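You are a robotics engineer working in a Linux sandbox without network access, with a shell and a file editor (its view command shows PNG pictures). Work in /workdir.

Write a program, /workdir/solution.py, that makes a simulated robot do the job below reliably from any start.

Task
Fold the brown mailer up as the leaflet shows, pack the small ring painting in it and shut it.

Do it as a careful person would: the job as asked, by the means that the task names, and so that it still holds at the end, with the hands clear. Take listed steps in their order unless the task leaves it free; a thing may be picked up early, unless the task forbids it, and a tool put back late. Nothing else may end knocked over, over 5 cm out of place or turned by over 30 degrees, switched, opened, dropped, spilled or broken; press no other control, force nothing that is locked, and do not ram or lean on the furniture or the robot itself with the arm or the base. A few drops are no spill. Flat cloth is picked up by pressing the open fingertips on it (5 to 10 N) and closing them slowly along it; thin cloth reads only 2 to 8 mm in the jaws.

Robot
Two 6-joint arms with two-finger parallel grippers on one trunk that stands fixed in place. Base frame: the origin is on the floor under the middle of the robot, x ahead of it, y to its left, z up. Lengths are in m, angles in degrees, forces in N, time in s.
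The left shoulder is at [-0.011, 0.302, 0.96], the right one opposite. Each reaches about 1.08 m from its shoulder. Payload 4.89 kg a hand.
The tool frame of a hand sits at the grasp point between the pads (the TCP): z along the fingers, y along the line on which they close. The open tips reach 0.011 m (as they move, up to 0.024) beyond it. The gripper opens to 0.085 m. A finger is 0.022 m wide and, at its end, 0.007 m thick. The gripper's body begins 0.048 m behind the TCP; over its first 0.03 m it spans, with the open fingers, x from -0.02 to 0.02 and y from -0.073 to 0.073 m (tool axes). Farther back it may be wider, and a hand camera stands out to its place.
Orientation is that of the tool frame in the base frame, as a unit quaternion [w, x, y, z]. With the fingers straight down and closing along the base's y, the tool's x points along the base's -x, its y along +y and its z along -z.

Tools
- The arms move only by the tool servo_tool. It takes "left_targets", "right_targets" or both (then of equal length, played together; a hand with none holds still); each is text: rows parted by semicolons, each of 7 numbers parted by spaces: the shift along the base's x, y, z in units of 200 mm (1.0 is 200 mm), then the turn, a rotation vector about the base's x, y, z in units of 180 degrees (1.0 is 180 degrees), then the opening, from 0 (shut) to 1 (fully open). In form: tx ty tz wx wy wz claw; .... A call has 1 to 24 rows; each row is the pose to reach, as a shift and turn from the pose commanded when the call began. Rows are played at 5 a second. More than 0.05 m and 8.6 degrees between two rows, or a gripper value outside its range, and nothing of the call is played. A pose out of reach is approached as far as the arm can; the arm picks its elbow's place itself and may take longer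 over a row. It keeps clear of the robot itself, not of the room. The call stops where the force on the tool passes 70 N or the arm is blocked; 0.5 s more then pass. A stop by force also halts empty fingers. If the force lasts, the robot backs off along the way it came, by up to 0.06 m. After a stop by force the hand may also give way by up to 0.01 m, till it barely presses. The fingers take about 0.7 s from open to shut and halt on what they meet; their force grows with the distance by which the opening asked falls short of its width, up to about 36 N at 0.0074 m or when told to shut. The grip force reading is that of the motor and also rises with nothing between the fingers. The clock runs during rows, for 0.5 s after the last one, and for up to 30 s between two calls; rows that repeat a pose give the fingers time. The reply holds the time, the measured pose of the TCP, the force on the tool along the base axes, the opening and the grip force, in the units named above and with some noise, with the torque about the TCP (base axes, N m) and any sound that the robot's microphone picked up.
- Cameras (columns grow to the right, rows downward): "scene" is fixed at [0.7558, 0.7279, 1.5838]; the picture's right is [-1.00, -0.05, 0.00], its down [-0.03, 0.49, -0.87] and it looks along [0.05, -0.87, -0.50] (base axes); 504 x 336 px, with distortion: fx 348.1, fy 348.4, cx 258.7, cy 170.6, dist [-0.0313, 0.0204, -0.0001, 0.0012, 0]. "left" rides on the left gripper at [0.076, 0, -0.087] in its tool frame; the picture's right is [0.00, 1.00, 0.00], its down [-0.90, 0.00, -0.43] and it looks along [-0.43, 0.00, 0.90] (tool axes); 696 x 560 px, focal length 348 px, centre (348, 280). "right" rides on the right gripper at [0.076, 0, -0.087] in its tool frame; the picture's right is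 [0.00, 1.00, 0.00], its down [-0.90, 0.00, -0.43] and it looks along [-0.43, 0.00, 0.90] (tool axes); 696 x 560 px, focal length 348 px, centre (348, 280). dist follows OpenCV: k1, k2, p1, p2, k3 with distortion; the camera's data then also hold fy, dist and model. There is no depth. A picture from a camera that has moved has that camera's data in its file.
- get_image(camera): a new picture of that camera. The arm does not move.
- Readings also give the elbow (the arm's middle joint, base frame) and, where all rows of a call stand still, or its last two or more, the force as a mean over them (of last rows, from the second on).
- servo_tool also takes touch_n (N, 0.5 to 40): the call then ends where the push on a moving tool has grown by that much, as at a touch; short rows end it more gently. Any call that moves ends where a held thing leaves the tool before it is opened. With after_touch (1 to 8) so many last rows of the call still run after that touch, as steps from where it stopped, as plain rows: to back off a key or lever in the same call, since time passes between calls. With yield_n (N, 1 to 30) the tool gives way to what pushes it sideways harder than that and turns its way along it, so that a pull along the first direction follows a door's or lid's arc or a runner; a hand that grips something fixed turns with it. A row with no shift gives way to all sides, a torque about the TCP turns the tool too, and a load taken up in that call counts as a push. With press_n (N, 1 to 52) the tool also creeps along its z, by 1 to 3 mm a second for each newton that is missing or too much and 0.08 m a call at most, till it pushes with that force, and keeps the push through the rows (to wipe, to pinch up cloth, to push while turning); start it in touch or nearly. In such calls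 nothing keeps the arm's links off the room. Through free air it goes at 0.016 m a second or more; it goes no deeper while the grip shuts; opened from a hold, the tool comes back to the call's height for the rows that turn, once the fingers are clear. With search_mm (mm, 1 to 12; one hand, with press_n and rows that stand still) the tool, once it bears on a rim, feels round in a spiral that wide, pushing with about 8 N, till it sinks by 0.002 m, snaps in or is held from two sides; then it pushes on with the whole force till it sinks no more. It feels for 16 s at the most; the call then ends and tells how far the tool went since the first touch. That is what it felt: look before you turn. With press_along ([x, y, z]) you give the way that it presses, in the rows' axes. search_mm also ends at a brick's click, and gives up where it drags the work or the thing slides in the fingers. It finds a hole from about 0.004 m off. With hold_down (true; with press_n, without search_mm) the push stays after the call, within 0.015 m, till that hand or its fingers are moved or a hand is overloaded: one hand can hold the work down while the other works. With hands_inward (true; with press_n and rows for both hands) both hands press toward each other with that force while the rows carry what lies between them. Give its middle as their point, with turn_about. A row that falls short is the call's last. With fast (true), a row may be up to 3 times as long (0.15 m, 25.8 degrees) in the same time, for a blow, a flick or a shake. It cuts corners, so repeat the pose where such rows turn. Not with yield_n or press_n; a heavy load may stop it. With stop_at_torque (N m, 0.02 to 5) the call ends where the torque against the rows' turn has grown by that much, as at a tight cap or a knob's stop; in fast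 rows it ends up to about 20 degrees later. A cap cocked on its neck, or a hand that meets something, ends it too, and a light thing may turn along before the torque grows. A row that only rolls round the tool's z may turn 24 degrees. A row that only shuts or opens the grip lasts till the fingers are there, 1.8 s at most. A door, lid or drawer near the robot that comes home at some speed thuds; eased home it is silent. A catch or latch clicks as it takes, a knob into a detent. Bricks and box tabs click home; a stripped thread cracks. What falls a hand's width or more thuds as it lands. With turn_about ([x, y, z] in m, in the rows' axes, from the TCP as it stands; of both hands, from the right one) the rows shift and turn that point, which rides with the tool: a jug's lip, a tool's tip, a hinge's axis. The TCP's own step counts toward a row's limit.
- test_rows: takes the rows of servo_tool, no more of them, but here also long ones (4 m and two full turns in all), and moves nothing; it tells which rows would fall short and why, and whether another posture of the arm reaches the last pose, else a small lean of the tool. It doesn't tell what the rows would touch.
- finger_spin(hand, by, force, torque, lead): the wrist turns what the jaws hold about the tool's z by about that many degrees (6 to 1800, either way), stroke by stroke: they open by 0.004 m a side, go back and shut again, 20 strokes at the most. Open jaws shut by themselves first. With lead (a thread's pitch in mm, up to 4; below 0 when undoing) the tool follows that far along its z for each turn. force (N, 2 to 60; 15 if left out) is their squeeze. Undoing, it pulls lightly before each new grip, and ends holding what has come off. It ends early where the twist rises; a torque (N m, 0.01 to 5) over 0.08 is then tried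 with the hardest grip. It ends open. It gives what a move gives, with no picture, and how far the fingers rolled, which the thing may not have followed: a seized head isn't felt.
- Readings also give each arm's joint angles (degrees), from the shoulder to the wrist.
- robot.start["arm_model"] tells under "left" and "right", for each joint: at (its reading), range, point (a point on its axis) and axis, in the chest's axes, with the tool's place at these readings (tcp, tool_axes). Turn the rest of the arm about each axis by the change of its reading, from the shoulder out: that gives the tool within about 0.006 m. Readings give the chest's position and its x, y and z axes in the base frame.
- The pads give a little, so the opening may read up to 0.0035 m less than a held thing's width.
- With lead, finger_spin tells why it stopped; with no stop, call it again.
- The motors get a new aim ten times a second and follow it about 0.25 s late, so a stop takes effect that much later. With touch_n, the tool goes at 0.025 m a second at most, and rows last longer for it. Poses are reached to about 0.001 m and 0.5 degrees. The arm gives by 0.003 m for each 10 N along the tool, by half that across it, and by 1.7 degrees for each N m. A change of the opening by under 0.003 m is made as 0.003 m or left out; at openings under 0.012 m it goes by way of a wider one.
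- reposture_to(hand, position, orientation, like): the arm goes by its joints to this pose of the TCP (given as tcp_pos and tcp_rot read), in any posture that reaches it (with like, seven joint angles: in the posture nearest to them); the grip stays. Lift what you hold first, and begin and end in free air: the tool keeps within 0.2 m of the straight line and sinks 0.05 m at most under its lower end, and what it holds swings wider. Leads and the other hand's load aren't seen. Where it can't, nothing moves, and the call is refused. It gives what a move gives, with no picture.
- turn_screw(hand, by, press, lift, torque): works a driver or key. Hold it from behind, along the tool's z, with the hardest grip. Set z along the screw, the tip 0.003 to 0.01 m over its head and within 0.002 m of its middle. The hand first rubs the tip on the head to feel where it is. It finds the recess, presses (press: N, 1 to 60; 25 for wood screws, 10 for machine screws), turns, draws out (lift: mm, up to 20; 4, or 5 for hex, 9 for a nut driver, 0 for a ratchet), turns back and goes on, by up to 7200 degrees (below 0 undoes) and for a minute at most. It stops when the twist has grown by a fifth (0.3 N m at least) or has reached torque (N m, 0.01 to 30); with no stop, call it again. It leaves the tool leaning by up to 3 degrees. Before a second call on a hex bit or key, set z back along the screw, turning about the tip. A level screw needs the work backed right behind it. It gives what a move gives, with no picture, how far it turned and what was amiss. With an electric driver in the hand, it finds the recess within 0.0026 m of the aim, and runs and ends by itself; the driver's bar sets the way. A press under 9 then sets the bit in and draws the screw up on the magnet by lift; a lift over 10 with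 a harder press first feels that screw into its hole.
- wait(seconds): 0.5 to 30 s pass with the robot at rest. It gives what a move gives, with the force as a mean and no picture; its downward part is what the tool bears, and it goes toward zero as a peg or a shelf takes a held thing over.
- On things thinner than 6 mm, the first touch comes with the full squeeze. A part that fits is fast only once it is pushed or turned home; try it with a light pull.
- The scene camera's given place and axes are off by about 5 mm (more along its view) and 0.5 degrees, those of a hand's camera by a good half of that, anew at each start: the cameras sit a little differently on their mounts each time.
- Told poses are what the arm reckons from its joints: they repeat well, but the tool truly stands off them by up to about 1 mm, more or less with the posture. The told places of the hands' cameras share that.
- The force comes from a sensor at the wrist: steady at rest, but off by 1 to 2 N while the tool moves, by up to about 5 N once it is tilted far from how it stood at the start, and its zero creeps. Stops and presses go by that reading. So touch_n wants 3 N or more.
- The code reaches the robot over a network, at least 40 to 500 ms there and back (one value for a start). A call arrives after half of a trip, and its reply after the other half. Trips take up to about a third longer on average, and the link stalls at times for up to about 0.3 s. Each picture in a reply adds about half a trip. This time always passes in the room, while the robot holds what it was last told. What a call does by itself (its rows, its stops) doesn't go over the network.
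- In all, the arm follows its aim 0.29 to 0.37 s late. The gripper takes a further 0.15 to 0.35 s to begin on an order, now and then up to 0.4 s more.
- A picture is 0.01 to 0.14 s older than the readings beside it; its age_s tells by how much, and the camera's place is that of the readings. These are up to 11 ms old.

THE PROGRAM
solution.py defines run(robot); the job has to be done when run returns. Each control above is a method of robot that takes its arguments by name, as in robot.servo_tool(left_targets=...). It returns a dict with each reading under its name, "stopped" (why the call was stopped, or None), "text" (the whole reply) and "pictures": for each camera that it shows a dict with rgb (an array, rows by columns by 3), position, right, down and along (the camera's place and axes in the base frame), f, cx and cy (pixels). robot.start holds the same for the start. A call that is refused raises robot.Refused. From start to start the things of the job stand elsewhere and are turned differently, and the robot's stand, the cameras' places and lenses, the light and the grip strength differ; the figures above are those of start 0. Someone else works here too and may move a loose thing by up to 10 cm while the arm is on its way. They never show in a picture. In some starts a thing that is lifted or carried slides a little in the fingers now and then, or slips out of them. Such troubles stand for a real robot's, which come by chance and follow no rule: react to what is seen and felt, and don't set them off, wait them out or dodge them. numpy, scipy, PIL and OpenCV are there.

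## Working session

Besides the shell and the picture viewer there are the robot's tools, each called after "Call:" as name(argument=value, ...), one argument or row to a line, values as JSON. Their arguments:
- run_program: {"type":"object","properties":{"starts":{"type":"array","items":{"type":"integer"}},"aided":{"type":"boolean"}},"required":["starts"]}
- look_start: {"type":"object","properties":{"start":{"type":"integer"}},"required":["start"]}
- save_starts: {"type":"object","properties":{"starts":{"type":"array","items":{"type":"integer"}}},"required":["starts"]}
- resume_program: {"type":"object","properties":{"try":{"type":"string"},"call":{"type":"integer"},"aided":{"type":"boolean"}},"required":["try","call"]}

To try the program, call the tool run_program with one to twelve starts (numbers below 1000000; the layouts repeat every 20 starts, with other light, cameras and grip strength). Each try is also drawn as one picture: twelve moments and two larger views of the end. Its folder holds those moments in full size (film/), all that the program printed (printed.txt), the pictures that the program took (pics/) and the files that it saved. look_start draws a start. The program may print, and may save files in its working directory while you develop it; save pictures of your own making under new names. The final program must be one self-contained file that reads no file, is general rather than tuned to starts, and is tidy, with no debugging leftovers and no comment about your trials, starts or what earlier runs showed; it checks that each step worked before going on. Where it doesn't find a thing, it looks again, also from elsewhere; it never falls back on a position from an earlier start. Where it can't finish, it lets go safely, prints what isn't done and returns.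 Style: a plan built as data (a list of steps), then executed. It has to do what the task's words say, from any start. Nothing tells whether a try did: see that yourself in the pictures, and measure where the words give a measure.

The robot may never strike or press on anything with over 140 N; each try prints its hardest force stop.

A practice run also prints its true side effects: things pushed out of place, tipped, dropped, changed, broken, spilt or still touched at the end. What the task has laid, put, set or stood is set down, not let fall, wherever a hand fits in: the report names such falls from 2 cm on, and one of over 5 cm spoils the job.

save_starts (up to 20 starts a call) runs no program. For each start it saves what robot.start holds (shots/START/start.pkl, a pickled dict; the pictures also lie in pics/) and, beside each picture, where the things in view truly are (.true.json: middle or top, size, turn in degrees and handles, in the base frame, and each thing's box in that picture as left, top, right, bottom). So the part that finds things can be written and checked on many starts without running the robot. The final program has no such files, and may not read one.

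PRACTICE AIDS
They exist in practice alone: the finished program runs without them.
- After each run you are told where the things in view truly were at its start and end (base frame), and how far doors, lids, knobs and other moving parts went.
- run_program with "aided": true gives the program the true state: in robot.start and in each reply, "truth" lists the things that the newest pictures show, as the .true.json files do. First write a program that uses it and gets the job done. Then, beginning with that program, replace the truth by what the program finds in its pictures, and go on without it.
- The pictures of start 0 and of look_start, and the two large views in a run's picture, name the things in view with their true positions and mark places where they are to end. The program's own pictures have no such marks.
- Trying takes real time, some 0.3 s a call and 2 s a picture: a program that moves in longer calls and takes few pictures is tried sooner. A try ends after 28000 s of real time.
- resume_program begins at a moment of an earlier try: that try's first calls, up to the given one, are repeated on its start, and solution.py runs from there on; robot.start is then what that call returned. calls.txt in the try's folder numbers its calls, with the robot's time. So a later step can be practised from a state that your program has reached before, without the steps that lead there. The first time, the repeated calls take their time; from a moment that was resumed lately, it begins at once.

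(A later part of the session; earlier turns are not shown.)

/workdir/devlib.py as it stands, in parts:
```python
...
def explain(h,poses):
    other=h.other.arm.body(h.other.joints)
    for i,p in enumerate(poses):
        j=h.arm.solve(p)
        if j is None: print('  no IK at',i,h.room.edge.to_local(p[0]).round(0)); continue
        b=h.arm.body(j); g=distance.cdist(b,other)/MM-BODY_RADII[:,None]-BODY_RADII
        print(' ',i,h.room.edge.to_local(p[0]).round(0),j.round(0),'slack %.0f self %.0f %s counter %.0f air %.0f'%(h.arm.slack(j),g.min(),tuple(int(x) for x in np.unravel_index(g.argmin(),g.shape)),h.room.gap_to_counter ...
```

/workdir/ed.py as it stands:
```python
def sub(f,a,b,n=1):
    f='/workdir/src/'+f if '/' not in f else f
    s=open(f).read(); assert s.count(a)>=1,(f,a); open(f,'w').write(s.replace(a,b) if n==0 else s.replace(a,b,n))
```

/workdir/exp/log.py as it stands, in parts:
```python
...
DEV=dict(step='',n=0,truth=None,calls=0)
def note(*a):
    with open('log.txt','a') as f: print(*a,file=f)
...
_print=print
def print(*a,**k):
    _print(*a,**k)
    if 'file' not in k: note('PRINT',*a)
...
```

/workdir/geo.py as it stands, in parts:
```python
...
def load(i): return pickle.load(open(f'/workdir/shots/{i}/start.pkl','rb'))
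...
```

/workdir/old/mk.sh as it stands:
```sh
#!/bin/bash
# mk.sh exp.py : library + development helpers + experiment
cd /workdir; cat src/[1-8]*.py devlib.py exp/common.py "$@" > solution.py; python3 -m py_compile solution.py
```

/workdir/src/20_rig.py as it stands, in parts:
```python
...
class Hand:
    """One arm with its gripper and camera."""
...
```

```bash
cd /workdir && cat src/70_moving.py src/80_skills.py src/90_plan.py
```

```text
# ---------------------------------------------------------------- finding things and moving the mailer about

WORK_DEPTH = 70.0   # mm from the counter's edge to the mailer's middle: a finger then fits under its near side
PRESSED_TIP = 2.2   # mm above the counter that a fingertip reads when it presses on the flat card
SPOTS = [("front", (45, -88)), ("front", (116, -85)), ("base", (182, -28)), ("base", (182, 28)),
         ("back", (120, 86)), ("lid", (103, 190)), ("flap", (45, 256)), ("flap", (0, 256))]


def glimpse_blank(job):
    """The first sight of the blank and the counter's edge; the hand turns and tips till it has both."""
    hand, view = job.right, View(job.robot.start["pictures"]["right"], job.right)
    start = hand.pose
    for tip, turn in ((0, 0), (20, 0), (20, 45), (20, -45), (35, 0), (0, 0)):
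        if tip or turn or hand.pose is not start:
            hand.move((start[0], turning(UP, turn) @ turning([0, -1, 0], tip) @ start[1], FULL_OPEN), settle=1)
            view = job.picture(hand)
        hand.brown = card_tint(view)
        state, share = find_blank(view)
        job.room.edge = find_counter_edge([view], MM * state["z"], job.left.arm.base) if share > 0.6 else None
        if job.edge:
            return job.note_mailer(state)
    raise Trouble("no flat mailer is to be seen on the counter")


def adjust_camera(job, height=None):
    """Correct the camera's mount so that all first views agree on the blank, at this height if it is known."""
    views, state = job.first_views
    spreads = dict(x=20, y=20, yaw=5, **({"z": 20} if height is None else {}))
    state, share = MAILER.fit([(view, card_evidence(view, job.edge)) for view in views],
                              state if height is None else {**state, "z": height / MM}, spreads, job.right.mount)
    if share < 0.7:
        raise Trouble("the pictures disagree on where the mailer lies")
    above = [view for view in views if job.edge.to_local(view.told_place)[1] > -30] or views
    edge = find_counter_edge(above, MM * state["z"], job.left.arm.base, job.edge) or job.edge
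    job.room.edge = Frame([*edge.origin[:2], MM * state["z"]], edge.yaw)
    job.first_views = views, state


def survey(job):
    """Look the counter over, from several sides."""
    job.right.mount[:] = 0
    if job.box is None:
        glimpse_blank(job)
    else:
        job.look()
    middle = job.box.to_base(BLANK_MIDDLE)
    views = [job.view_of(middle + MM * along * job.edge.u, azimuth)
             for along, azimuth in ((0, 0), (200, -90), (-220, -90), (0, -180))]
    job.first_views = views, state_of(job.box, {})
    adjust_camera(job)
    job.note_mailer(job.first_views[1])
    job.ground = Ground(job.edge, *job.first_views)
    job.painting, share = find_painting(views, job.edge)
    if share > 0.25:
        job.note_painting(job.painting)
    else:
        job.look_for_painting()


def take_hold(job, hand, pose, opening, stand_off, thing="mailer"):
    """Close in along the fingers and grip."""
    ready, thickness = opened(pose, opening), CARD if thing == "mailer" else PAINTING_THICKNESS
    hand.travel(backed(ready, stand_off), settle=1)
    job.confirm(hand, thing)
    hand.approach(ready)
    hand.grip(0)
    if abs(hand.width - thickness) > 0.5 + thickness / 4:
        raise Trouble(f"the {hand.name} hand's fingers did not find what they were to hold")


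def let_go(hand, opening, way):
    """Open the fingers and draw them back."""
    hand.grip(opening)
    hand.move(backed(hand.pose, way))


def press_floor(job, above, force):
    """The right hand's shut fingers go to the card and press; `above` gives their pose for a height."""
    hand = job.right
    hand.travel(above(150), settle=1)
    job.confirm(hand)
    hand.move(above(75))
    hand.approach(above(14))
    hand.touch(above(-6), 5)
    hand.press(force, hold=True)
    if hand.force[2] < force / 2 or abs(job.box.to_local(hand.tip)[2] - CARD) > 9:
        raise Trouble("the right hand did not come to bear on the card")


def drag_blank(job):
    """Press on the flat blank and draw it to the counter's edge. The press also tells the counter's height."""
    hand, box = job.right, job.box
    station = job.edge.to_local(folding_station(job).to_base(BLANK_MIDDLE))[0]
    way = min((job.edge.at(station + along, WORK_DEPTH) - box.to_base(BLANK_MIDDLE) for along in range(-120, 161, 20)),
              key=lambda way: np.linalg.norm(way) / MM / 4 + crowding(
                  job, [Frame(box.origin + part * way, box.yaw) for part in np.linspace(0, 1, 8)]))
    spot = max(itertools.product((-40, 0, 40), (0, 30, 90)), key=lambda spot: -abs(job.edge.to_local(
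        box.at(*spot) + way)[1] - WORK_DEPTH) - abs(spot[0]) - abs(spot[1] - 30))
    axes = max((tool_axes(dipping(job.edge.v, pitch), heading(job.edge.yaw + side))
                for pitch in (90, 80) for side in (-90, -45, -135, 0)),
               key=lambda axes: min(AMPLE_ROOM, hand.room_at(
                   [tip_pose(box.at(*spot, height), axes) for height in (150, 0)], job.left.joints)))
    press_floor(job, lambda height: tip_pose(box.at(*spot, height), axes), 17)
    height = hand.tip[2]
    hand.press(17, moved(hand.pose, 1.1 * way), hold=True)
    height = min(height, hand.tip[2]) - MM * PRESSED_TIP
    hand.rise(20)
    if not job.height_felt:
        adjust_camera(job, height)
        job.height_felt = True
    job.note_mailer(state_of(Frame([*(box.origin + way)[:2], job.edge.origin[2]], box.yaw), job.folds))
    hand.move(moved(hand.pose, 0.07 * UP))


def crowding(job, frames, folds=None):
    """A cost for how near the mailer comes to other things in these places."""
    points = card_points(job.folds if folds is None else folds)
    short = [max(0.0, 25 - job.ground.gap(frame.to_base(points))) for frame in frames]
    return 5 * (max(short) + np.mean(short))


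def course(job, goal, turn, middle, via=None):
    """The mailer's places on its way to the goal. It turns about its point `middle`: at `via`, or as it goes."""
    stops = [(job.box.to_base(middle), 0)] + ([] if via is None else [(via, 0), (via, turn)])
    stops += [(goal.to_base(middle), turn)]
    frames = [job.box]
    for (first, turned), (last, to_turn) in zip(stops, stops[1:]):
        count = int(np.ceil(max(np.linalg.norm(last - first) / 0.02, abs(to_turn - turned) / 7)))
        frames += [Frame(first + part * (last - first), job.box.yaw + turned + part * (to_turn - turned)).shifted(
            -middle[0], -middle[1]) for part in np.arange(1, count + 1) / max(count, 1)]
    return frames


def blank_grips(job, frames):
    """Ways for the left hand to pinch the overhanging blank, each with its poses for as long as it overhangs."""
    card = card_points({})
    for (panel, (u, v)), side, way, camera in itertools.product(SPOTS, (1, -1), range(0, 360, 15), (1, -1)):
        count = len(list(itertools.takewhile(
            lambda frame: job.edge.to_local(frame.at(side * u, v))[1] < -22
            and abs(wrap(frame.yaw + way - job.edge.yaw - 90)) < 55, frames)))
        if count > 1:
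            poses = [pinch(frame, panel, {}, (side * u, v), way, camera, lift=0.7) for frame in frames[:count]]
            centres = frames[0].to_local(poses[0][0] + MM * GRIPPER_BALLS[:, :3] @ poses[0][1].T)
            if (distance.cdist(centres, card).min(axis=1) - GRIPPER_BALLS[:, 3]).min() > 14:
                yield poses


def wall_grips(job, frames):
    """Ways for the right hand to carry the box along by its front wall."""
    return ([pinch(frame, "front", job.folds, (0, -82), 90, camera, lift=0.5) for frame in frames] for camera in (1, -1))


def stroke(job, goal):
    """Slide the mailer toward the goal, as far as one grip takes it."""
    flat = job.folds.get("front", 0) < 45
    hand, grips, middle = (job.left, blank_grips, BLANK_MIDDLE) if flat else (job.right, wall_grips, np.zeros(3))
    turn, along = wrap(goal.yaw - job.box.yaw), job.edge.to_local(goal.to_base(middle))[0]
    vias = [None] + [job.edge.at(along + u, depth) for u in range(-120, 161, 20)
                     for depth in ([WORK_DEPTH] if flat else [WORK_DEPTH, 50, 130])]
    courses = [course(job, goal, way, middle, via) for via in vias for way in (turn, turn - np.sign(turn) * 360)]
    for frames in sorted(courses, key=lambda frames: 3 * len(frames) + crowding(job, frames))[:12]:
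        best = (0, -np.inf, None)
        for poses in sorted(grips(job, frames), key=len, reverse=True):
            if len(poses) < best[0] or best[:2] >= (len(poses), AMPLE_ROOM):
                break
            rooms = np.minimum.accumulate([min(AMPLE_ROOM, hand.room_at([backed(pose, 90), pose, poses[i - (i > 0)]],
                                                                        hand.other.joints))
                                           for i, pose in enumerate(poses)])
            count = int((rooms > 4).sum())
            best = max(best, (count, rooms[count - 1], poses[:count]), key=lambda option: option[:2])
        if best[0] >= min(4, len(frames)):
            take_hold(job, hand, best[2][0], 32, 90)
            hand.move(*best[2][1:])
            job.note_mailer(state_of(frames[best[0] - 1], job.folds))
            return let_go(hand, 30, 90)
    raise Trouble("no grip is found that would move the mailer on")


def bring(job, goal):
    """Slide the mailer about till it is seen at the goal."""
    for _ in range(8):
        miss = job.edge.to_local(job.box.origin) - job.edge.to_local(goal.origin)
        if abs(miss[0]) < 20 and abs(miss[1]) < 8 and abs(wrap(job.box.yaw - goal.yaw)) < 4:
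            return
        if not job.folds and job.edge.to_local(job.box.to_base(BLANK_MIDDLE))[1] > WORK_DEPTH + 30:
            drag_blank(job)
        else:
            stroke(job, goal)
        job.look()
    raise Trouble("the mailer does not get to where it is needed")


def room_for(job, tasks):
    """The least room that the tasks leave: each is a hand, its poses, and the pose of the other hand meanwhile."""
    room = AMPLE_ROOM + 6
    for hand, poses, other in tasks:
        beside = None if other is None else hand.other.arm.solve(other)
        room = min(room, hand.room_at(poses, beside))
    return room


def folding_station(job, side=1):
    """Where the tray is folded: at the counter's edge, with this side toward the robot."""
    def station(along, side):
        return Frame(job.edge.at(along, WORK_DEPTH), job.edge.yaw - 90 * side)

    def merit(along):
        box = station(along, 1)
        tasks = [(job.left, [backed(ear_pinch(box, wall, angle), way) for angle, way in
                             ((0, 70), (0, 0), (70, 0), (WALL_OVERFOLD, 0), (86, 60))], None) for wall in ENDS]
        for near in (1, -1):
            box = station(along, near)
            hold = floor_hold(box, near, CARD)
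            tasks += [(job.right, [floor_hold(box, near, 150), hold], None),
                      (job.left, [ear_push(box, near, end, 90) for end in (1, -1)], hold),
                      (job.left, side_raise(box, near)[::6] + side_roll(box, near, (45, 90)), hold),
                      (job.right, [ear_hold(box, -near, 80, 46, 63)], *side_roll(box, near, [90]))]
        return (10 * room_for(job, tasks) - crowding(job, [station(along, 1)], {})
                - crowding(job, [Frame(box.origin, yaw) for yaw in range(0, 360, 20)], UPRIGHT) / 3)

    if "folding" not in job.stations:
        here = job.edge.to_local(job.box.origin)[0]
        job.stations["folding"] = max(here + np.arange(-300, 301, 20), key=lambda u: merit(u) - abs(u - here) / 20)
    return station(job.stations["folding"], side)


def turned_station(job):
    return folding_station(job, -1)


def closing_station(job):
    """Where the box is packed and shut: there both hands reach its lid, and the painting can be brought in."""
    def merit(box):
        flap = [flap_pinch(box, 0, 0), flap_pinch(box, -18, 104)]
        tasks = [(job.right, flap, None), (job.left, [backed(tray_hold(box), 60), tray_hold(box)], None),
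                 (job.right, lid_tuck(box)[::2], None)]
        for side in (1, -1):
            holder, hold = job.left if side > 0 else job.right, lid_hold(box, side)
            tasks += [(holder, [backed(hold, 80), hold], None),
                      (holder.other, [wing_push(box, side, 0, 50), wing_push(box, side, WING_OVERFOLD)], hold)]
        room = room_for(job, tasks)
        if room > 0:
            room = min(room, laying_side(job, box)[0], standing_side(job, box, hand, tilt)[0])
        return (10 * room - crowding(job, [box]) - abs(wrap(box.yaw - job.edge.yaw - 60)) / 3
                + job.edge.to_local(box.origin)[1])

    if "closing" not in job.stations:
        hand, tilt, _ = painting_pick(job)
        places = itertools.product(range(-120, 211, 30), (WORK_DEPTH, 50), range(30, 91, 15))
        job.stations["closing"] = max((Frame(job.edge.at(job.stations["folding"] + along, depth), job.edge.yaw + turn)
                                       for along, depth, turn in places), key=merit)
    return job.stations["closing"]


# ---------------------------------------------------------------- folding, packing and shutting

def fold_wall(job, wall):
    """The left hand takes the wall by its ear, bends it well past upright and eases it back."""
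    hand, box, start = job.left, job.box, job.folds.get(wall, 0.0)
    take_hold(job, hand, ear_pinch(box, wall, start), 36, 70)
    hand.move(*[ear_pinch(box, wall, angle) for angle in np.linspace(start, WALL_OVERFOLD, 20)[1:]], settle=5)
    hand.move(*[ear_pinch(box, wall, angle) for angle in np.linspace(WALL_OVERFOLD, 86, 9)[1:]])
    hand.grip(25)
    hand.move(backed(hand.pose, 60), moved(backed(hand.pose, 60), 0.05 * box.u))


def hold_floor(job, side):
    box = job.box
    press_floor(job, lambda height: floor_hold(box, side, height), 20)


def leave_floor(job):
    job.right.rise(15)
    job.right.move(moved(job.right.pose, 0.13 * UP))


def fold_ears(job, side):
    """The right hand holds the floor down; the left one sweeps both ears of this side into the box."""
    hand, box = job.left, job.box
    outward = MM * side * box.u
    hold_floor(job, side)
    for end in (1, -1):
        start = ear_push(box, side, end, 0, gap=16)
        arc = [ear_push(box, side, end, angle) for angle in np.linspace(0, EAR_OVERFOLD, 14)]
        hand.travel(moved(start, 60 * outward), start, *arc, settle=8)
        hand.move(moved(arc[-1], 125 * outward))
    hand.move(moved(hand.pose, 50 * outward))
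    leave_floor(job)


def hold_ears(job, side):
    """Walls that lean outward would lift their ears into the side wall's way.

    So the right hand bears on the far ears and draws them together and inward, which pulls both walls
    upright and holds the box down. Meanwhile the left hand steadies the box by the near side panel.
    """
    hand, box = job.right, job.box
    take_hold(job, job.left, pinch(box, "base", {}, (188 * side, -8), 90 + 90 * side, side, lift=0.5), 32, 60)
    hand.travel(ear_hold(box, -side, 95, 125, 85), ear_hold(box, -side, 94, 70, 85))
    for stage in ((93, 56, 85), (91, 52, 76), (88, 49, 66), (82, 47, 58), (74, 46, 60), (66, 46, 67)):
        hand.move(ear_hold(box, -side, *stage), shift=0.006, settle=1)
    hand.press(20, hold=True)
    let_go(job.left, 32, 45)


def roll_side(job, side):
    """The left hand raises the side wall, rolls it over the ears and presses its tabs into the floor."""
    hand, box = job.left, job.box
    first = job.folds.get(("inner", -side), 0) < 45
    (hold_ears if first else hold_floor)(job, side)
    ready, *raising = side_raise(box, side)
    hand.travel(ready, settle=3)
    hand.move(*raising)
    hand.move(*side_roll(box, side, range(0, 61, 6)))
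    if first:
        # Held hard, the walls lean in and would jam the inner wall.
        job.right.press(9, opened(moved(job.right.pose, -0.014 * side * box.u), 63), hold=True)
    hand.move(*side_roll(box, side, range(66, 91, 6)))
    hand.move(side_pose(box, side, 95, 17, 90, 45), shift=0.008)
    hand.sounds = ""
    hand.move(*side_squeeze(box, side), settle=1)
    hand.grip(30)
    hand.move(side_pose(box, side, 105, 70, 90, 30), side_pose(box, side, 87, 66, 90), settle=3)
    hand.touch(side_pose(box, side, 87, 50, 90), 5)
    hand.press(22)
    hand.rise(30)
    hand.move(side_pose(box, side, 230, 100, 70))
    leave_floor(job)


def painting_pick(job):
    """The hand, tilt and pose with which the painting is best taken from its holder."""
    frame = frame_of(job.painting)

    def option(hand, end, tilt, skew):
        pose = painting_grip(frame.at(0, 0, PAINTING_HEIGHT / 2), heading(frame.yaw + end + skew), UP, tilt)
        room = hand.room_at([backed(pose, 70), pose, moved(pose, 0.06 * UP)])
        return (3 * min(room, AMPLE_ROOM) - abs(skew) - abs(tilt - 40) / 8 - 2 * (hand is job.left),
                room, hand, tilt, pose)

    _, room, *pick = max((option(*choice) for choice in itertools.product(
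        (job.right, job.left), (0, 180), range(20, 81, 10), range(-24, 25, 4))), key=lambda found: found[0])
    if room < 1:
        raise Trouble("the painting is out of reach")
    return pick


def standing_side(job, box, hand, tilt):
    """The room, and the side from which this hand best stands the painting in the box."""
    return max((min(AMPLE_ROOM + 6, hand.room_at([leaning_grip(box, side, *PAINTING_LEAN, lift, tilt)
                                                  for lift in (90, 0)])), side) for side in (1, -1))


def laying_poses(box, side):
    """The right hand takes the leaning painting from above and draws its foot to the back wall."""
    return [leaning_grip(box, side, v, angle, lift, 0)
            for v, angle, lift in ((*PAINTING_LEAN, 0), (-38, 72, 4), (0, 60, 4), (44, 45, 4), (44, 45, -4))]


def laying_side(job, box):
    """The room, and the side that the right hand's camera is best turned away from, to lay the painting down."""
    return max((min(AMPLE_ROOM + 6, job.right.room_at(laying_poses(box, side) + painting_descent(box, side)[::3])), side)
               for side in (1, -1))


def stand_painting(job):
    """Take the painting from its holder and stand it in the box, leaning on the front wall."""
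    job.look_for_painting()
    box = job.box
    hand, tilt, grip = painting_pick(job)
    side = standing_side(job, box, hand, tilt)[1]
    take_hold(job, hand, grip, 50, 70, "painting")
    corners = (job.room.things.pop("painting")[::6] - grip[0]) @ grip[1] / MM
    hand.load = np.c_[corners, np.full(len(corners), 6.0)]
    hand.move(moved(grip, 0.03 * UP), shift=0.01)
    hand.move(moved(grip, 0.06 * UP))
    hand.travel(painting_grip(box.at(0, -35, 120), side * box.u, UP, tilt),
                leaning_grip(box, side, *PAINTING_LEAN, 25, tilt))
    hand.touch(leaning_grip(box, side, *PAINTING_LEAN, -4, tilt), 3)
    hand.load = hand.load[:0]
    let_go(hand, 34, 90)
    if hand is job.left:
        hand.move(moved(hand.pose, -0.12 * job.edge.v))


def lay_painting(job):
    """Lay the leaning painting flat on the box's floor."""
    hand, box = job.right, job.box
    side = laying_side(job, box)[1]
    grip, *carry, down = laying_poses(box, side)
    take_hold(job, hand, grip, 36, 70, "painting")
    hand.move(*carry, shift=0.02)
    hand.touch(down, 3)
    for pose in painting_descent(box, side):
        hand.move(pose, settle=1)
    clear = moved(hand.pose, -0.006 * box.v)
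    hand.move(clear, moved(clear, 0.12 * UP))


def fold_wing(job, side):
    """One hand holds the lid while the other sweeps this wing in."""
    box = job.box
    holder, pusher = (job.left, job.right) if side > 0 else (job.right, job.left)
    start = wing_push(box, side, 0, gap=12)
    beside = moved(start, 0.045 * side * box.u)
    pusher.travel(moved(beside, -0.07 * box.v))
    take_hold(job, holder, lid_hold(box, side), 40, 80)
    pusher.move(beside, start, *[wing_push(box, side, angle) for angle in np.linspace(0, WING_OVERFOLD, 14)], settle=12)
    out = wing_push(box, side, 75, gap=25)
    pusher.move(wing_push(box, side, 110), wing_push(box, side, 75), out, moved(out, 0.06 * side * box.u))
    let_go(holder, 40, 80)
    job.left.move(moved(job.left.pose, -0.1 * job.edge.v))


def fold_flap(job):
    """The left hand holds the tray while the right one bends the flap over the lid's edge."""
    hand, box = job.right, job.box
    hand.travel(backed(opened(flap_pinch(box, 0, 0), 36), 70))
    take_hold(job, job.left, tray_hold(box), 24, 60)
    take_hold(job, hand, flap_pinch(box, 0, 0), 36, 70)
    hand.move(*[flap_pinch(box, -18 * min(1, 1.5 * part), 104 * part) for part in np.arange(1, 15) / 14], settle=6)
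    hand.move(flap_pinch(box, -9, 80), flap_pinch(box, 0, 58))
    let_go(hand, 30, 60)
    let_go(job.left, 24, 60)
    job.left.move(moved(job.left.pose, -0.1 * box.u))


def shut_lid(job):
    """Tuck the flap in behind the front wall and press the lid home."""
    hand, box = job.right, job.box
    ready, first, *rest = lid_tuck(box)
    hand.travel(ready, settle=1)
    job.confirm(hand)
    hand.approach(first)
    for pose in rest:
        hand.move(pose, shift=0.012, settle=1)
    hand.touch(moved(one_finger(box, roof_points(box, 90, 90)[0], -1, 90, 70), -0.004 * UP), 8)
    hand.press(15)
    hand.rise(8)
    hand.move(moved(hand.pose, 0.08 * UP))


# ---------------------------------------------------------------- the plan

# `folds` are the angles that the mailer's panels have to show once the step is done.
Step = namedtuple("Step", "name station action arguments folds", defaults=(None, None, (), {}))


def ears(side):
    return {("front ear", side): 80.0, ("back ear", side): 80.0}


def side_wall(side):
    return {(name, side): 90.0 for name in ("outer", "top", "inner", "front ear", "back ear")} | UPRIGHT


PLAN = [
    Step("find the mailer and the painting", None, survey),
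    Step("draw the blank to the counter's edge", None, drag_blank),
    Step("fold the front wall up", folding_station, fold_wall, ("front",), {"front": 78.0}),
    Step("fold the back wall up", folding_station, fold_wall, ("back",), {"back": 75.0}),
    Step("fold the first two ears in", folding_station, fold_ears, (1,), ears(1)),
    Step("fold the other two ears in", turned_station, fold_ears, (-1,), ears(-1)),
    Step("roll the first side wall over and lock it", turned_station, roll_side, (-1,), side_wall(-1)),
    Step("roll the other side wall over and lock it", folding_station, roll_side, (1,), side_wall(1)),
    Step("stand the painting in the box", closing_station, stand_painting),
    Step("lay the painting flat", None, lay_painting),
    Step("fold one wing of the lid in", closing_station, fold_wing, (1,), {("wing", 1): 84.0}),
    Step("fold the other wing in", closing_station, fold_wing, (-1,), {("wing", -1): 84.0}),
    Step("fold the flap", closing_station, fold_flap, (), {"flap": 55.0}),
    Step("shut the lid", closing_station, shut_lid, (), {"lid": 90.0, "flap": 90.0}),
]
TRIES = 3


def withdraw(job):
    """Set down what is carried, let go, and draw both hands back."""
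    for hand in (job.left, job.right):
        if len(hand.load):
            hand.touch(moved(hand.pose, -0.25 * UP), 5)
            hand.load = hand.load[:0]
        hand.pose = hand.measured(hand.pose[2])
        hand.grip(min(FULL_OPEN, hand.width + 20))
        hand.play(densify(hand.pose, [backed(hand.pose, 80)]))


def carry_out(job, step):
    """Do the step and see that it worked, trying again if it did not; tell whether it is done."""
    for attempt in range(TRIES):
        try:
            if attempt:
                withdraw(job)
                if job.ground:
                    job.look(step.folds)
            if step.station:
                bring(job, step.station(job))
            step.action(job, *step.arguments)
            if step.action is not survey:
                job.look(step.folds)
            wrong = [name for name, angle in step.folds.items() if abs(job.folds.get(name, 0) - angle) > 14]
            if wrong:
                raise Trouble(f"not folded: {wrong}")
            return True
        except (Trouble, job.robot.Refused) as trouble:
            print(f"{step.name}: {trouble}")
    return False


def run(robot):
    job = Job(robot)
    for number, step in enumerate(PLAN):
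        if not carry_out(job, step):
            withdraw(job)
            print("Not done: " + "; ".join(left.name for left in PLAN[number:]))
            return
    print("The mailer is folded, packed and shut.")
```

```bash
cd /workdir && cat devlib.py exp/log.py exp/aid.py exp/x.py mk.sh lg.sh lp.sh ed.py pv.py lib.py fake.py fakeall.sh py
```

```text
# ---- development only
import json, pickle, os, time
np.set_printoptions(suppress=True,precision=4,linewidth=200)
ONLY=['lid']
def things(r):
    t=r['truth']; t=t['things'] if isinstance(t,dict) else t
    return {x['name']:x for x in t}
def angles(r):
    if 'truth' not in r: return ''
    T=things(r); m=T.get('brown mailer',{})
    return ', '.join('%s %.0f'%(k[13:].replace('right','R').replace('left','L').replace(' wall',''),v['now']) for k,v in sorted(T.items()) if 'now' in v and abs(v['now'])>1.5 and (not ONLY or any(o in k for o in ONLY)))+' '+str((m.get('centre'),m.get('yaw'),m.get('tilt')))
def truebox(r):
    T=things(r); ref={'brown mailer':('centre',0,0),'brown mailer back wall':('pivot',0,61.5),'brown mailer front wall':('pivot',0,-61.5),'brown mailer left outer wall':('pivot',-93.2,0),'brown mailer right outer wall':('pivot',93.2,0)}
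    A=[];Bq=[]; ys=[np.radians(T['brown mailer']['yaw'])]
    for k,(f,u,v) in ref.items():
        if k in T: A.append([u/1000,v/1000]); Bq.append(T[k][f][:2])
    yaw=ys[0]; A=np.array(A);Bq=np.array(Bq)
    if len(A)>=4:
        a=A-A.mean(0); b=Bq-Bq.mean(0); y2=np.arctan2((a[:,0]*b[:,1]-a[:,1]*b[:,0]).sum(),(a*b).sum()); yaw=yaw+0.5*((y2-yaw+np.pi)%(2*np.pi)-np.pi)
    R=np.array([[np.cos(yaw),-np.sin(yaw)],[np.sin(yaw),np.cos(yaw)]])
    return Frame([*(Bq-A@R.T).mean(0),0.911],np.degrees(yaw))
def startdata(k): return pickle.load(open(f'/workdir/shots/{k%20}/start.pkl','rb'))
def trueedge(k):
    "origin at the foot of the left base; u along the edge to the right, v into the counter"
    a,c=json.load(open('/workdir/edges.json'))[str(k%20)]; n=heading(a); L=np.array([0.06,0.42,0.911])
    return Frame(L+n*(c-n@L),a-90)
def say(h,tag='',fr=None):
    r=h.reply; F=h.force; p=h.measured(0); t=p[0]+p[1][:,2]*tip_reach(h.width)*MM
    extra={k:v for k,v in r.items() if not k.startswith(('left','right','chest')) and k not in('text','t','truth','pictures','stopped')}
    if fr: t=fr.to_local(t); F=F@fr.axes
    print('%-10s t%.0f %s tip'%(tag,r['t'],h.name[0]),np.round(t,1 if fr else 4),'w%.1f F'%h.width,np.round(F,1),angles(r),extra or '',(r['stopped'] or '')[:60])
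def explain(h,poses):
    other=h.other.arm.body(h.other.joints)
    for i,p in enumerate(poses):
        j=h.arm.solve(p)
        if j is None: print('  no IK at',i,h.room.edge.to_local(p[0]).round(0)); continue
        b=h.arm.body(j); g=distance.cdist(b,other)/MM-BODY_RADII[:,None]-BODY_RADII
        print(' ',i,h.room.edge.to_local(p[0]).round(0),j.round(0),'slack %.0f self %.0f %s counter %.0f air %.0f'%(h.arm.slack(j),g.min(),tuple(int(x) for x in np.unravel_index(g.argmin(),g.shape)),h.room.gap_to_counter(b[4:],BODY_RADII[4:]),h.room_at([p],None,True)))

# ---- development: logging
ONLY[:]=[]
NAMES={'front':'front wall','back':'back wall','lid':'lid','flap':'tuck flap'}
for _s,_n in ((1,'right'),(-1,'left')):
    for _a,_b in (('front ear','front ear'),('back ear','back ear'),('outer','outer wall'),('top','wall top'),('inner','inner wall'),('wing','lid wing')): NAMES[_a,_s]=_n+' '+_b
def truefolds(r):
    T=things(r); return {k:T['brown mailer '+n]['now'] for k,n in NAMES.items() if 'brown mailer '+n in T}
DEV=dict(step='',n=0,truth=None,calls=0)
def note(*a):
    with open('log.txt','a') as f: print(*a,file=f)
def keep_state(job):
    return dict(box=job.box,folds=dict(job.folds),painting=job.painting,packed=job.packed,edge=job.room.edge,things=dict(job.room.things),ground=job.ground,stations=dict(job.stations),felt=job.height_felt)
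def plain(x):
    if isinstance(x,Frame): return ('Frame',x.origin,x.yaw)
    if isinstance(x,Ground): return ('Ground',x.edge.origin,x.edge.yaw,x.gaps)
    if isinstance(x,dict): return {k:plain(v) for k,v in x.items()}
    return x
def unplain(x):
    if isinstance(x,tuple) and x and isinstance(x[0],str) and x[0]=='Frame': return Frame(*x[1:])
    if isinstance(x,tuple) and x and isinstance(x[0],str) and x[0]=='Ground':
        g=Ground.__new__(Ground); g.edge=Frame(*x[1:3]); g.gaps=x[3]; return g
    if isinstance(x,dict): return {k:unplain(v) for k,v in x.items()}
    return x
def _picture(job,hand):
    import sys
    r=job.robot.get_image(camera=hand.name); pic=r['pictures'][hand.name]; DEV['truth']=r; DEV['calls']+=1
    f=sys._getframe(1); tag=f.f_code.co_name; tag=f.f_back.f_code.co_name if tag=='view_of' else tag
    st=keep_state(job); st.pop('ground'); st.pop('things')
    e=dict(pic=dict(pic),truth=r.get('truth'),hand=hand.name,tag=tag,step=DEV['step'],mount=hand.mount.copy(),brown=job.right.brown,state=plain(st),t=max(h.reply['t'] for h in (job.left,job.right)),
           L={k:v for k,v in job.left.reply.items() if k.startswith('left_')},R={k:v for k,v in job.right.reply.items() if k.startswith('right_')})
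    pickle.dump(e,open('p%03d.pkl'%DEV['n'],'wb')); 
    T=things(r) if r.get('truth') else {}
    note(' pic %d %s %s'%(DEV['n'],hand.name,tag),angles(r) if T and tag=='look' else '',[T['small ring painting'].get(k) for k in ('centre','yaw','tilt')] if 'small ring painting' in T and 'painting' in str(DEV['step']) else ''); DEV['n']+=1
    return View(pic,hand)
Job.picture=_picture
class Spy:
    def __init__(s,robot): s.robot=robot; s.start=robot.start; s.Refused=robot.Refused; s.get_image=robot.get_image; s.job=None
    def servo_tool(s,**kw):
        import sys
        r=s.robot.servo_tool(**kw); DEV['calls']+=1; n='left' if 'left_targets' in kw else 'right'; f=sys._getframe(1); names=[]
        while f and len(names)<5: names.append(f.f_code.co_name+(':%d'%f.f_lineno if len(names)>=1 else '')); f=f.f_back
        names=[x for x in names if not x.startswith(('play','_carry','carry_out','run'))]
        h=getattr(s.job,n); old=h.reply; h.reply=r; b=s.job.box; F=h.force; t=h.tip; w=h.width; h.reply=old
        extra={k:v for k,v in r.items() if not k.startswith(('left','right','chest')) and k not in('text','t','truth','pictures','stopped')}
        note('  %d t%.0f %s'%(DEV['calls'],r['t'],n[0]),'/'.join(x.split(':')[0] for x in names[:3][::-1]),b.to_local(t).round(1) if b else '','w%.1f'%w,(F@b.axes).round(1) if b else '',' '.join((k[:22]+':'+str(v)[:90*('reach' in k or 'heard' in k)]) for k,v in extra.items()),(r['stopped'] or '')[:70]*(not extra))
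        if any(p in x for p in DEV.get('peek',()) for x in names):
            T={}
            for c in DEV.get('cams',('right',)): T.update(things(s.robot.get_image(camera=c))); DEV['calls']+=1
            q={'truth':list(T.values())}; note('      ',angles(q).split('([')[0],'box %s %.1f tilt %s'%(b.to_local(truebox(q).origin)[:2].round(1),wrap(truebox(q).yaw-b.yaw),T['brown mailer'].get('tilt')) if 'brown mailer' in T else '',
                 (b.to_local(T['small ring painting']['centre']).round(0),T['small ring painting']['tilt']) if 'small ring painting' in T and 'painting' in DEV['step'][1] else '')
        return r
_carry_out=carry_out
def carry_out(job,step):
    i=PLAN.index(step); DEV['step']=(i,step.name); note('STEP',i,step.name,'calls',DEV['calls'])
    pickle.dump(dict(state=plain(keep_state(job)),calls=DEV['calls'],n=DEV['n'],hands={h.name:dict(pose=h.pose,home=h.home,mount=h.mount,brown=h.brown) for h in (job.left,job.right)},
                     model={k:job.robot.start[k] for k in ('arm_model','chest position')}),open('step%02d.pkl'%i,'wb'))
    if i>=DEV.get('stop',99): return True
    return _carry_out(job,step)
_print=print
def print(*a,**k):
    _print(*a,**k)
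    if 'file' not in k: note('PRINT',*a)
_Job_init=Job.__init__
def _init(job,robot):
    spy=Spy(robot); spy.job=job
    if 'resume' in DEV:
        S=pickle.load(open('/workdir/runs/%s/step%02d.pkl'%DEV['resume'],'rb')); r=robot.wait(seconds=0.5); spy.start={**r,**S['model']}
    _Job_init(job,spy)
    if 'resume' in DEV:
        s=unplain(S['state']); job.box,job.folds,job.painting,job.packed,job.room.edge,job.room.things,job.ground,job.stations,job.height_felt=[s[k] for k in ('box','folds','painting','packed','edge','things','ground','stations','felt')]
        for h in (job.left,job.right): h.__dict__.update(S['hands'][h.name])
        DEV['calls']=S['calls']+1; DEV['n']=S['n']
        global carry_out
        inner=carry_out; carry_out=lambda job,step: True if PLAN.index(step)<DEV['resume'][1] else inner(job,step)
Job.__init__=_init

# ---- development: the truth in place of sight
def _recognise(job,view,hoped):
    r=DEV['truth']
    if 'brown mailer' not in things(r): return None
    b=truebox(r); return state_of(Frame([*b.origin[:2],job.edge.origin[2]],b.yaw),{**job.folds,**hoped,**truefolds(r)})
def confirm(job,hand,thing='mailer'):
    job.picture(hand); r=DEV['truth']; T=things(r)
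    if thing=='mailer' and 'brown mailer' in T:
        b=truebox(r); d=job.box.to_local(b.origin)
        if np.hypot(*d[:2])>5: raise Trouble('the mailer has moved %s'%d.round())
    if thing=='painting' and 'small ring painting' in T and 'painting' in job.room.things:
        d=frame_of(job.painting).to_local(T['small ring painting']['centre'])
        if np.hypot(*d[:2])>7: raise Trouble('the painting has moved %s'%d.round())
Job.recognise=_recognise; Job.confirm=confirm
TRIES=2
#!/bin/bash
# mk.sh [exp.py] : sources + development helpers (+ experiment)
cd /workdir; cat src/[1-9]*.py devlib.py "$@" > solution.py; python3 -m py_compile solution.py
#!/bin/bash
# lg.sh run : compact log
grep -v "view_of\|withdraw\|confirm" /workdir/runs/$1/log.txt | sed 's/  */ /g; s/back ear/be/g; s/front ear/fe/g; s/\[ /[/g; s/take_hold/th/; s/travel\/move/trav/; s/stopped in row/stop/' | cut -c1-${2:-170}
#!/bin/bash
# lp.sh run : compact log with peeks on the same line
./lg.sh $1 400 | grep -v " pic .*\(press_floor\|take_hold\)" | sed 's/, R be 7., R fe 7.//; s/roll_side\///; s/ tilt 0//' | awk '{if ($0 ~ /^ [0-9]+ t|STEP|PRINT| pic /) printf "\n%s", $0; else printf " |%s", $0}' | cut -c1-${2:-210}
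def sub(f,a,b,n=1):
    f='/workdir/src/'+f if '/' not in f else f
    s=open(f).read(); assert s.count(a)>=1,(f,a); open(f,'w').write(s.replace(a,b) if n==0 else s.replace(a,b,n))
import sys,pickle,cv2,numpy as np
run=sys.argv[1]; ims=[]
for n in sys.argv[2:]:
    e=pickle.load(open(f'/workdir/runs/{run}/p{int(n):03d}.pkl','rb')); rgb=e['pic']['rgb']
    im=np.clip(rgb[...,::-1]*min(2.2,200/np.percentile(rgb,95)),0,255).astype(np.uint8).copy(); cv2.putText(im,f"{n} {e['hand']} {e['tag']}",(5,25),0,0.8,(0,255,255),2); ims.append(im)
cols=min(3,len(ims)); sc=1 if len(ims)<3 else 0.62
ims=[cv2.resize(a,None,fx=sc,fy=sc,interpolation=cv2.INTER_AREA) for a in ims]
while len(ims)%cols: ims.append(ims[0]*0)
cv2.imwrite('/workdir/v/p.png',np.vstack([np.hstack(ims[i:i+cols]) for i in range(0,len(ims),cols)]))
import glob
for _f in sorted(glob.glob('/workdir/src/[1-9]*.py'))+['/workdir/devlib.py']: exec(compile(open(_f).read(),_f,'exec'))
class Still:
    def __init__(s,k): s.start=startdata(k)
def hands(k):
    r=Still(k); room=Room(); L=Hand(r,'left',room); R=Hand(r,'right',room); L.other=R; R.other=L; return r,room,L,R
def overlay(view,rgb,shape,state,evidence=None):
    im=np.clip(rgb[...,::-1]*min(2.2,200/np.percentile(rgb,95)),0,255).astype(np.uint8).copy(); im[~view.seen]//=2; im[~view.seen,0]+=60
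    if state:
        ch,px,n=shape.silhouette(view,state); off=find_edges(view,evidence,px,n,3) if evidence is not None else np.zeros(len(px))
        for p,o in zip(px,off): cv2.circle(im,(int(round(p[0])),int(round(p[1]))),1,(0,255,0) if abs(o)<1.5 else (0,0,255),-1)
    return im
def sheet(path,ims,cols,sc=1):
    ims=[cv2.resize(a,None,fx=sc,fy=sc,interpolation=cv2.INTER_AREA) for a in ims]
    while len(ims)%cols: ims.append(ims[0]*0)
    cv2.imwrite(path,np.vstack([np.hstack(ims[i:i+cols]) for i in range(0,len(ims),cols)]))
def logged(run,k):
    "the views that a try logged, with hands that stand as they stood"
    r,room,L,R=hands(k); out=[]
    for e in pickle.load(open(f'/workdir/runs/{run}_start{k}/log.pkl','rb')):
        L.reply,R.reply=e['L'],e['R']; v=View(e['pic'],R if e.get('hand','right')=='right' else L); v.rgb=e['pic']['rgb']; v.truth={'truth':e['truth']}; v.tag=e.get('tag',''); v.entry=e; out.append(v)
    return out,L,R
from lib import *
import sys
class Fake:
    "kinematics only"
    class Refused(Exception): pass
    def __init__(s,k):
        s.start=startdata(k); s.t=0; s.state=dict(s.start); s.calls=0; s.pics=0; s.least={}
        s.arms={n:Arm(s.start['arm_model'][n],np.array(s.start['chest position'])) for n in ('left','right')}
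        s.j={n:np.array(s.start[n+'_joint angles'])[s.arms[n].used] for n in s.arms}; s.bad=[]; s.job=None; s.gap=999; s.slack=999; s.cg=999
    def servo_tool(s,**kw):
        r={k:v for k,v in s.state.items() if k.startswith(('left_','right_','chest'))}; r['stopped']=None; s.calls+=1
        for n,a in s.arms.items():
            if n+'_targets' not in kw: continue
            p0,R0,_,_=a.forward(s.j[n]); rows=[[float(x) for x in t.split()] for t in kw[n+'_targets'].split(';')]
            assert len(rows)<=24
            if kw.get('touch_n',9)<9: rows[-1]=[x*0.5 for x in rows[-1][:6]]+rows[-1][6:]; r['stopped']='touch'
            o='left' if n=='right' else 'right'; ob=s.arms[o].body(s.j[o])
            for x in rows:
                j=a.solve((p0+0.2*np.array(x[:3]),from_rotvec(np.pi*np.array(x[3:6]))@R0))
                if j is None or np.abs(j-s.j[n]).max()>60 or a.slack(j)<-3: r[n+' hand out of reach']='fake %s'%(None if j is None else j.round()); break
                s.j[n]=j; b=a.body(j); s.slack=min(s.slack,a.slack(j)); s.gap=min(s.gap,(distance.cdist(b,ob)/MM-BODY_RADII[:,None]-BODY_RADII).min()); s.cg=min(s.cg,s.job.room.gap_to_counter(b[4:],BODY_RADII[4:]))
            s.t+=0.2*len(rows)+0.9
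            p,R,_,_=a.forward(s.j[n]); q=Rotation.from_matrix(R).as_quat(); w=rows[-1][6]*0.085
            r[n+'_tcp_pos']=p; r[n+'_tcp_rot']=q[[3,0,1,2]]; r[n+'_gripper_width']=max(w,s.thick); r[n+'_joint angles']=np.insert(s.j[n],2,0); r[n+'_ft_force']=[0,0,17]
        r['t']=s.t; s.state=r; return r
    thick=0.003
G=globals()
def survey_(job):
    S=pickle.load(open(f'/workdir/shots/{job.robot.k}/survey.pkl','rb')); job.room.edge=Frame(*S['E']); job.note_mailer(S['box']); job.note_painting(S['painting'])
    job.ground=Ground.__new__(Ground); job.ground.edge=job.edge; job.ground.gaps=S['gaps']; job.height_felt=True; job.robot.job=job
def pic_(job,*a): job.robot.pics+=1
Job.look_for_painting=lambda job: [job.view_of(frame_of(job.painting).at(0,0,40),a,380) for a in (-90,0)]
Job.picture=pic_
Job.recognise=lambda job,view,hoped: state_of(job.box,{**job.folds,**hoped})
Job.confirm=pic_
_th=take_hold
def take_hold_(job,hand,pose,o,s,thing='mailer'):
    job.robot.thick=0.003 if thing=='mailer' else 0.017; _th(job,hand,pose,o,s,thing); job.robot.thick=0.003
_st=stroke
def stroke_(job,goal):
    a=job.box; _st(job,goal); b=job.box; f=lambda x:'(%d,%d,%d)'%(*job.edge.to_local(x.origin)[:2],wrap(x.yaw-job.edge.yaw))
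    job.robot.notes.append(f(b)+'g%d'%job.ground.gap(job.room.things['mailer']))
import lib
_tr=Hand.travel
def travel_(h,goal,*a,**k):
    try: _tr(h,goal,*a,**k)
    except Trouble:
        if os.environ.get('WHY'): explain(h,[h.pose,goal]); explain(h.other,[h.other.pose])
        raise
Hand.travel=travel_
lib.take_hold=take_hold_; lib.stroke=stroke_
def fake(k,upto=99,quiet=False):
    r=Fake(k); r.k=k; r.notes=[]; job=Job(r); survey_(job); t=time.time(); out=[]
    for i,step in enumerate(PLAN[1:upto],1):
        r.gap=r.slack=r.cg=999
        try:
            if step.station: bring(job,step.station(job))
            step.action(job,*step.arguments); job.look(step.folds)
        except Trouble as e:
            out.append('FAIL %d %s: %s'%(i,step.name,e)); break
        if r.gap<25 or r.slack<3 or r.cg<4: out.append('%d:arms %.0f slack %.0f counter %.0f'%(i,r.gap,r.slack,r.cg))
        if step.action is stand_painting: r.notes.append('P')
    print(k,'t=%.0f calls %d pics %d cpu %.0f'%(r.t,r.calls,r.pics,time.time()-t),' '.join(r.notes),'|','; '.join(out),flush=True)
    return job
if __name__=='__main__':
    for k in map(int,sys.argv[1:]): fake(k)
#!/bin/bash
cd /workdir; ./py fake.py 0 1 2 3 4 5 6 7 8 9 > /tmp/f1.txt 2>&1 & 
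cd /workdir; ./py fake.py 10 11 12 13 14 15 16 17 18 19 > /tmp/f2.txt 2>&1; wait; cat /tmp/f1.txt /tmp/f2.txt | sed 's/calls [0-9]* pics [0-9]* //'
#!/bin/bash
cd /workdir; PYTHONPATH=/workdir:$PYTHONPATH exec python3 "$@"
```

```bash
cd /workdir && for s in 11 4; do echo == $s; tail -n 12 runs/072_start$s/log.txt | cut -c1-330; cat runs/072_start$s/printed.txt | head; tail -n 5 runs/072_start$s/calls.txt | cut -c1-300; done
```

```text
== 11
  22 t44 l withdraw [348.3  48.   34.3] w51.5 [2.7 2.5 2.9]  
  23 t45 r withdraw/grip [ 77.3  25.9 312.2] w85.1 [ 0.4 -0.8 -0.7]  
  24 t46 r withdraw [ 77.   25.8 391.6] w85.1 [-0.2 -0.8 -0.2]  
  25 t48 r view_of/travel/move [ 52.2  32.3 312.6] w85.1 [ 0.3 -1.5  0.8]  
 pic 6 right look  ([0.658, -0.256, 0.913], 158.0, 0) 
  27 t50 l take_hold/travel/move [345.3  47.1  34. ] w31.5 [2.4 2.7 2.3]  
PRINT fold the front wall up: the left hand was stopped (out of reach)
  28 t52 l <module>/withdraw/grip [348.   47.7  34.3] w51.5 [2.3 2.6 2.6]  
  29 t53 l _run_code/<module>/withdraw [349.8  48.6  34.2] w51.5 [2.2 2.  2.4]  
  30 t54 r <module>/withdraw/grip [ 52.4  32.3 312.2] w85.1 [ 0.5 -1.   0.8]  
  31 t56 r _run_code/<module>/withdraw [ 52.3  32.  391.6] w85.1 [ 0.2 -1.3 -0.5]  
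PRINT Not done: fold the front wall up; fold the back wall up; fold the first two ears in; fold the other two ears in; roll the first side wall over and lock it; roll the other side wall over and lock it; stand the painting in the box; lay the painting flat; fold one wing of the lid in; fold the other wing in; fold the flap; shu
fold the front wall up: the left hand was stopped (out of reach)
fold the front wall up: the left hand was stopped (out of reach)
Not done: fold the front wall up; fold the back wall up; fold the first two ears in; fold the other two ears in; roll the first side wall over and lock it; roll the other side wall over and lock it; stand the painting in the box; lay the painting flat; fold one wing of the lid in; fold the other wing in; fold the flap; shut the lid
27 50.1 s servo_tool
28 52.1 s servo_tool
29 53.0 s servo_tool
30 54.4 s servo_tool
31 55.6 s servo_tool
== 4
  22 t45 l withdraw [-262.1  -81.6   21.9] w52.0 [0.8 3.3 1.8]  
  23 t46 r withdraw/grip [-95.8  48.3 311.9] w85.2 [ 0.5 -0.5 -0.2]  
  24 t47 r withdraw [-95.7  48.9 392.1] w85.2 [ 0.5 -0.6 -0.3]  
  25 t49 r view_of/travel/move [-56.6  51.7 312.6] w85.2 [ 0.5 -0.5  0.2]  
 pic 6 right look  ([0.68, -0.284, 0.912], -48.0, 0) 
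  27 t51 l take_hold/travel/move [-260.   -79.7   21.6] w32.0 [0.7 3.  1.8]  
PRINT fold the front wall up: the left hand was stopped (out of reach)
  28 t53 l <module>/withdraw/grip [-262.   -81.6   21.8] w52.0 [0.9 2.9 1.7]  
  29 t54 l _run_code/<module>/withdraw [-262.1  -81.7   21.9] w52.0 [1.  2.9 1.5]  
  30 t56 r <module>/withdraw/grip [-56.8  51.8 312.7] w85.2 [ 0.4 -0.5  0.4]  
  31 t57 r _run_code/<module>/withdraw [-56.2  51.2 392.3] w85.2 [ 0.2 -0.6 -0.1]  
PRINT Not done: fold the front wall up; fold the back wall up; fold the first two ears in; fold the other two ears in; roll the first side wall over and lock it; roll the other side wall over and lock it; stand the painting in the box; lay the painting flat; fold one wing of the lid in; fold the other wing in; fold the flap; shu
fold the front wall up: the left hand was stopped (out of reach)
fold the front wall up: the left hand was stopped (out of reach)
Not done: fold the front wall up; fold the back wall up; fold the first two ears in; fold the other two ears in; roll the first side wall over and lock it; roll the other side wall over and lock it; stand the painting in the box; lay the painting flat; fold one wing of the lid in; fold the other wing in; fold the flap; shut the lid
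27 51.2 s servo_tool
28 53.0 s servo_tool
29 54.1 s servo_tool
30 55.5 s servo_tool
31 57.0 s servo_tool
```

```bash
cd /workdir && for s in 11 4; do echo == $s; sed -n 10,26p runs/072_start$s/log.txt | cut -c1-330; done; ls runs/072_start4; python3 - <<'E'
import pickle
for s in (11,4):
    e=pickle.load(open(f'/workdir/runs/072_start{s}/p006.pkl','rb')); print(e['L']); print(e['R']['right_joint angles'])
E
```

```text
== 11
STEP 1 draw the blank to the counter's edge calls 8
  9 t19 r press_floor/travel/move [  0.5  30.5 150.5] w0.0 [ 0.6 -0.8  0. ]  
 pic 4 right confirm  
  11 t20 r drag_blank/press_floor/move [ 1.  30.7 75.2] w0.0 [-0.6 -1.  -0.2]  
  12 t23 r press_floor/approach/touch [ 0.1 30.1 13.8] w0.0 [-0.7 -0.2  0.8]  
  13 t25 r drag_blank/press_floor/touch [ 0.  30.2 -0.5] w0.0 [ 0.5 -0.7  1. ] stopped in row 1 (righ: 
  14 t27 r drag_blank/press_floor/press [ 0.1 30.3 -0.8] w0.0 [ 3.1  0.6 14.8]  
  15 t31 r drag_blank/press [117.7 -12.7  -0.6] w0.0 [-7.4  2.3 14.6]  
  16 t32 r drag_blank/rise/move [121.9 -13.7  12. ] w0.0 [ 0.1 -0.9 -0.4]  
  17 t34 r drag_blank/move [11.2 26.1 85. ] w0.0 [-0.2 -0.3 -0.5]  
  18 t36 r view_of/travel/move [ 52.5  32.7 312.5] w85.1 [-0.2 -0.8 -0.9]  
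 pic 5 right look  ([0.658, -0.256, 0.913], 158.0, 0) 
STEP 2 fold the front wall up calls 19
  20 t41 l take_hold/travel/move [276.4  31.6  27.9] w31.5 [2.8 2.4 2.7]  
PRINT fold the front wall up: the left hand was stopped (out of reach)
  21 t42 l withdraw/grip [279.   32.3  28.2] w51.5 [2.6 2.6 2.4]  
  22 t44 l withdraw [348.3  48.   34.3] w51.5 [2.7 2.5 2.9]  
== 4
STEP 1 draw the blank to the counter's edge calls 8
  9 t17 r press_floor/travel/move [  0.5  28.5 149.7] w0.0 [-0.2 -0.6  0.4]  
 pic 4 right confirm  
  11 t19 r drag_blank/press_floor/move [-0.3 29.9 75.4] w0.0 [ 0.2 -0.6  0.6]  
  12 t22 r press_floor/approach/touch [ 0.5 29.7 14.4] w0.0 [ 0.2 -0.3  0.5]  
  13 t24 r drag_blank/press_floor/touch [ 0.5 29.7  0.3] w0.0 [ 0.5 -0.6  1.5] stopped in row 1 (righ: 
  14 t26 r drag_blank/press_floor/press [ 0.5 29.7 -0. ] w0.0 [-1.4 -2.9 13.8]  
  15 t31 r drag_blank/press [-187.4   30.5   -0. ] w0.0 [ 7.5 -0.1 13.7]  
  16 t32 r drag_blank/rise/move [-190.7   29.5   12.6] w0.0 [ 0.1 -0.4  0.1]  
  17 t34 r drag_blank/move [-17.5  29.2  84.2] w0.0 [ 0.3 -0.4 -0.2]  
  18 t36 r view_of/travel/move [-57.3  52.6 312.1] w85.2 [ 0.7 -0.6  0. ]  
 pic 5 right look  ([0.68, -0.284, 0.912], -48.0, 0) 
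STEP 2 fold the front wall up calls 19
  20 t42 l take_hold/travel/move [-257.5  -76.5   21.6] w32.0 [0.9 2.5 2.2]  
PRINT fold the front wall up: the left hand was stopped (out of reach)
  21 t44 l withdraw/grip [-259.3  -78.3   21.9] w52.0 [0.9 2.4 2. ]  
  22 t45 l withdraw [-262.1  -81.6   21.9] w52.0 [0.8 3.3 1.8]  
calls.txt
film
film.png
log.txt
p000.pkl
p001.pkl
p002.pkl
p003.pkl
p004.pkl
p005.pkl
p006.pkl
pics
printed.txt
solution.py
step00.pkl
step01.pkl
step02.pkl
{'left_tcp_pos': [0.2964, -0.1654, 0.946], 'left_tcp_rot': [0.487, -0.418, 0.604, -0.472], 'left_ft_force': [-3.4, -1.3, 2.9], 'left_wrist_torque': [0.14, 0.29, 0.26], 'left_gripper_width': 0.0515, 'left_grip_force': 0.1, 'left_joint angles': [75.9, 52.4, 0.0, 101.4, 232.5, 156.1, 89.2], 'left_elbow': [0.1351, 0.0919, 1.2191]}
[2.2, 8.4, 0.0, 67.6, 76.0, 90.1, 47.1]
{'left_tcp_pos': [0.423, -0.1432, 0.9351], 'left_tcp_rot': [0.511, 0.524, 0.521, 0.439], 'left_ft_force': [3.0, 1.6, 1.8], 'left_wrist_torque': [0.11, 0.35, -0.21], 'left_gripper_width': 0.052, 'left_grip_force': 0.1, 'left_joint angles': [63.4, 54.4, 0.0, 98.5, 232.7, 148.5, -77.1], 'left_elbow': [0.208, 0.1079, 1.208]}
[7.0, 23.8, 0.0, 47.1, 70.9, 89.8, 52.1]
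```

```bash
cd /workdir && python3 - <<'E'
from ed import sub
sub('exp/log.py',"extra={k:v for k,v in r.items() if not k.startswith(('left','right','chest')) and k not in('text','t','truth','pictures','stopped')}\n        note(","extra={k:v for k,v in r.items() if ('reach' in k or not k.startswith(('left','right','chest'))) and k not in('text','t','truth','pictures','stopped')}\n        note(")
E
cat > exp/x.py <<'E'
TRIES=1
DEV.update(resume=('072_start11',2),stop=3)
_play=Hand.play
def play(h,rows,**o):
    why=_play(h,rows,**o)
    if why=='out of reach':
        _print(h.reply['text']); _print(h.joints); explain(h,rows[-22:])
    return why
Hand.play=play
E
./mk.sh exp/log.py exp/aid.py exp/x.py
```

```text
(no output)
```

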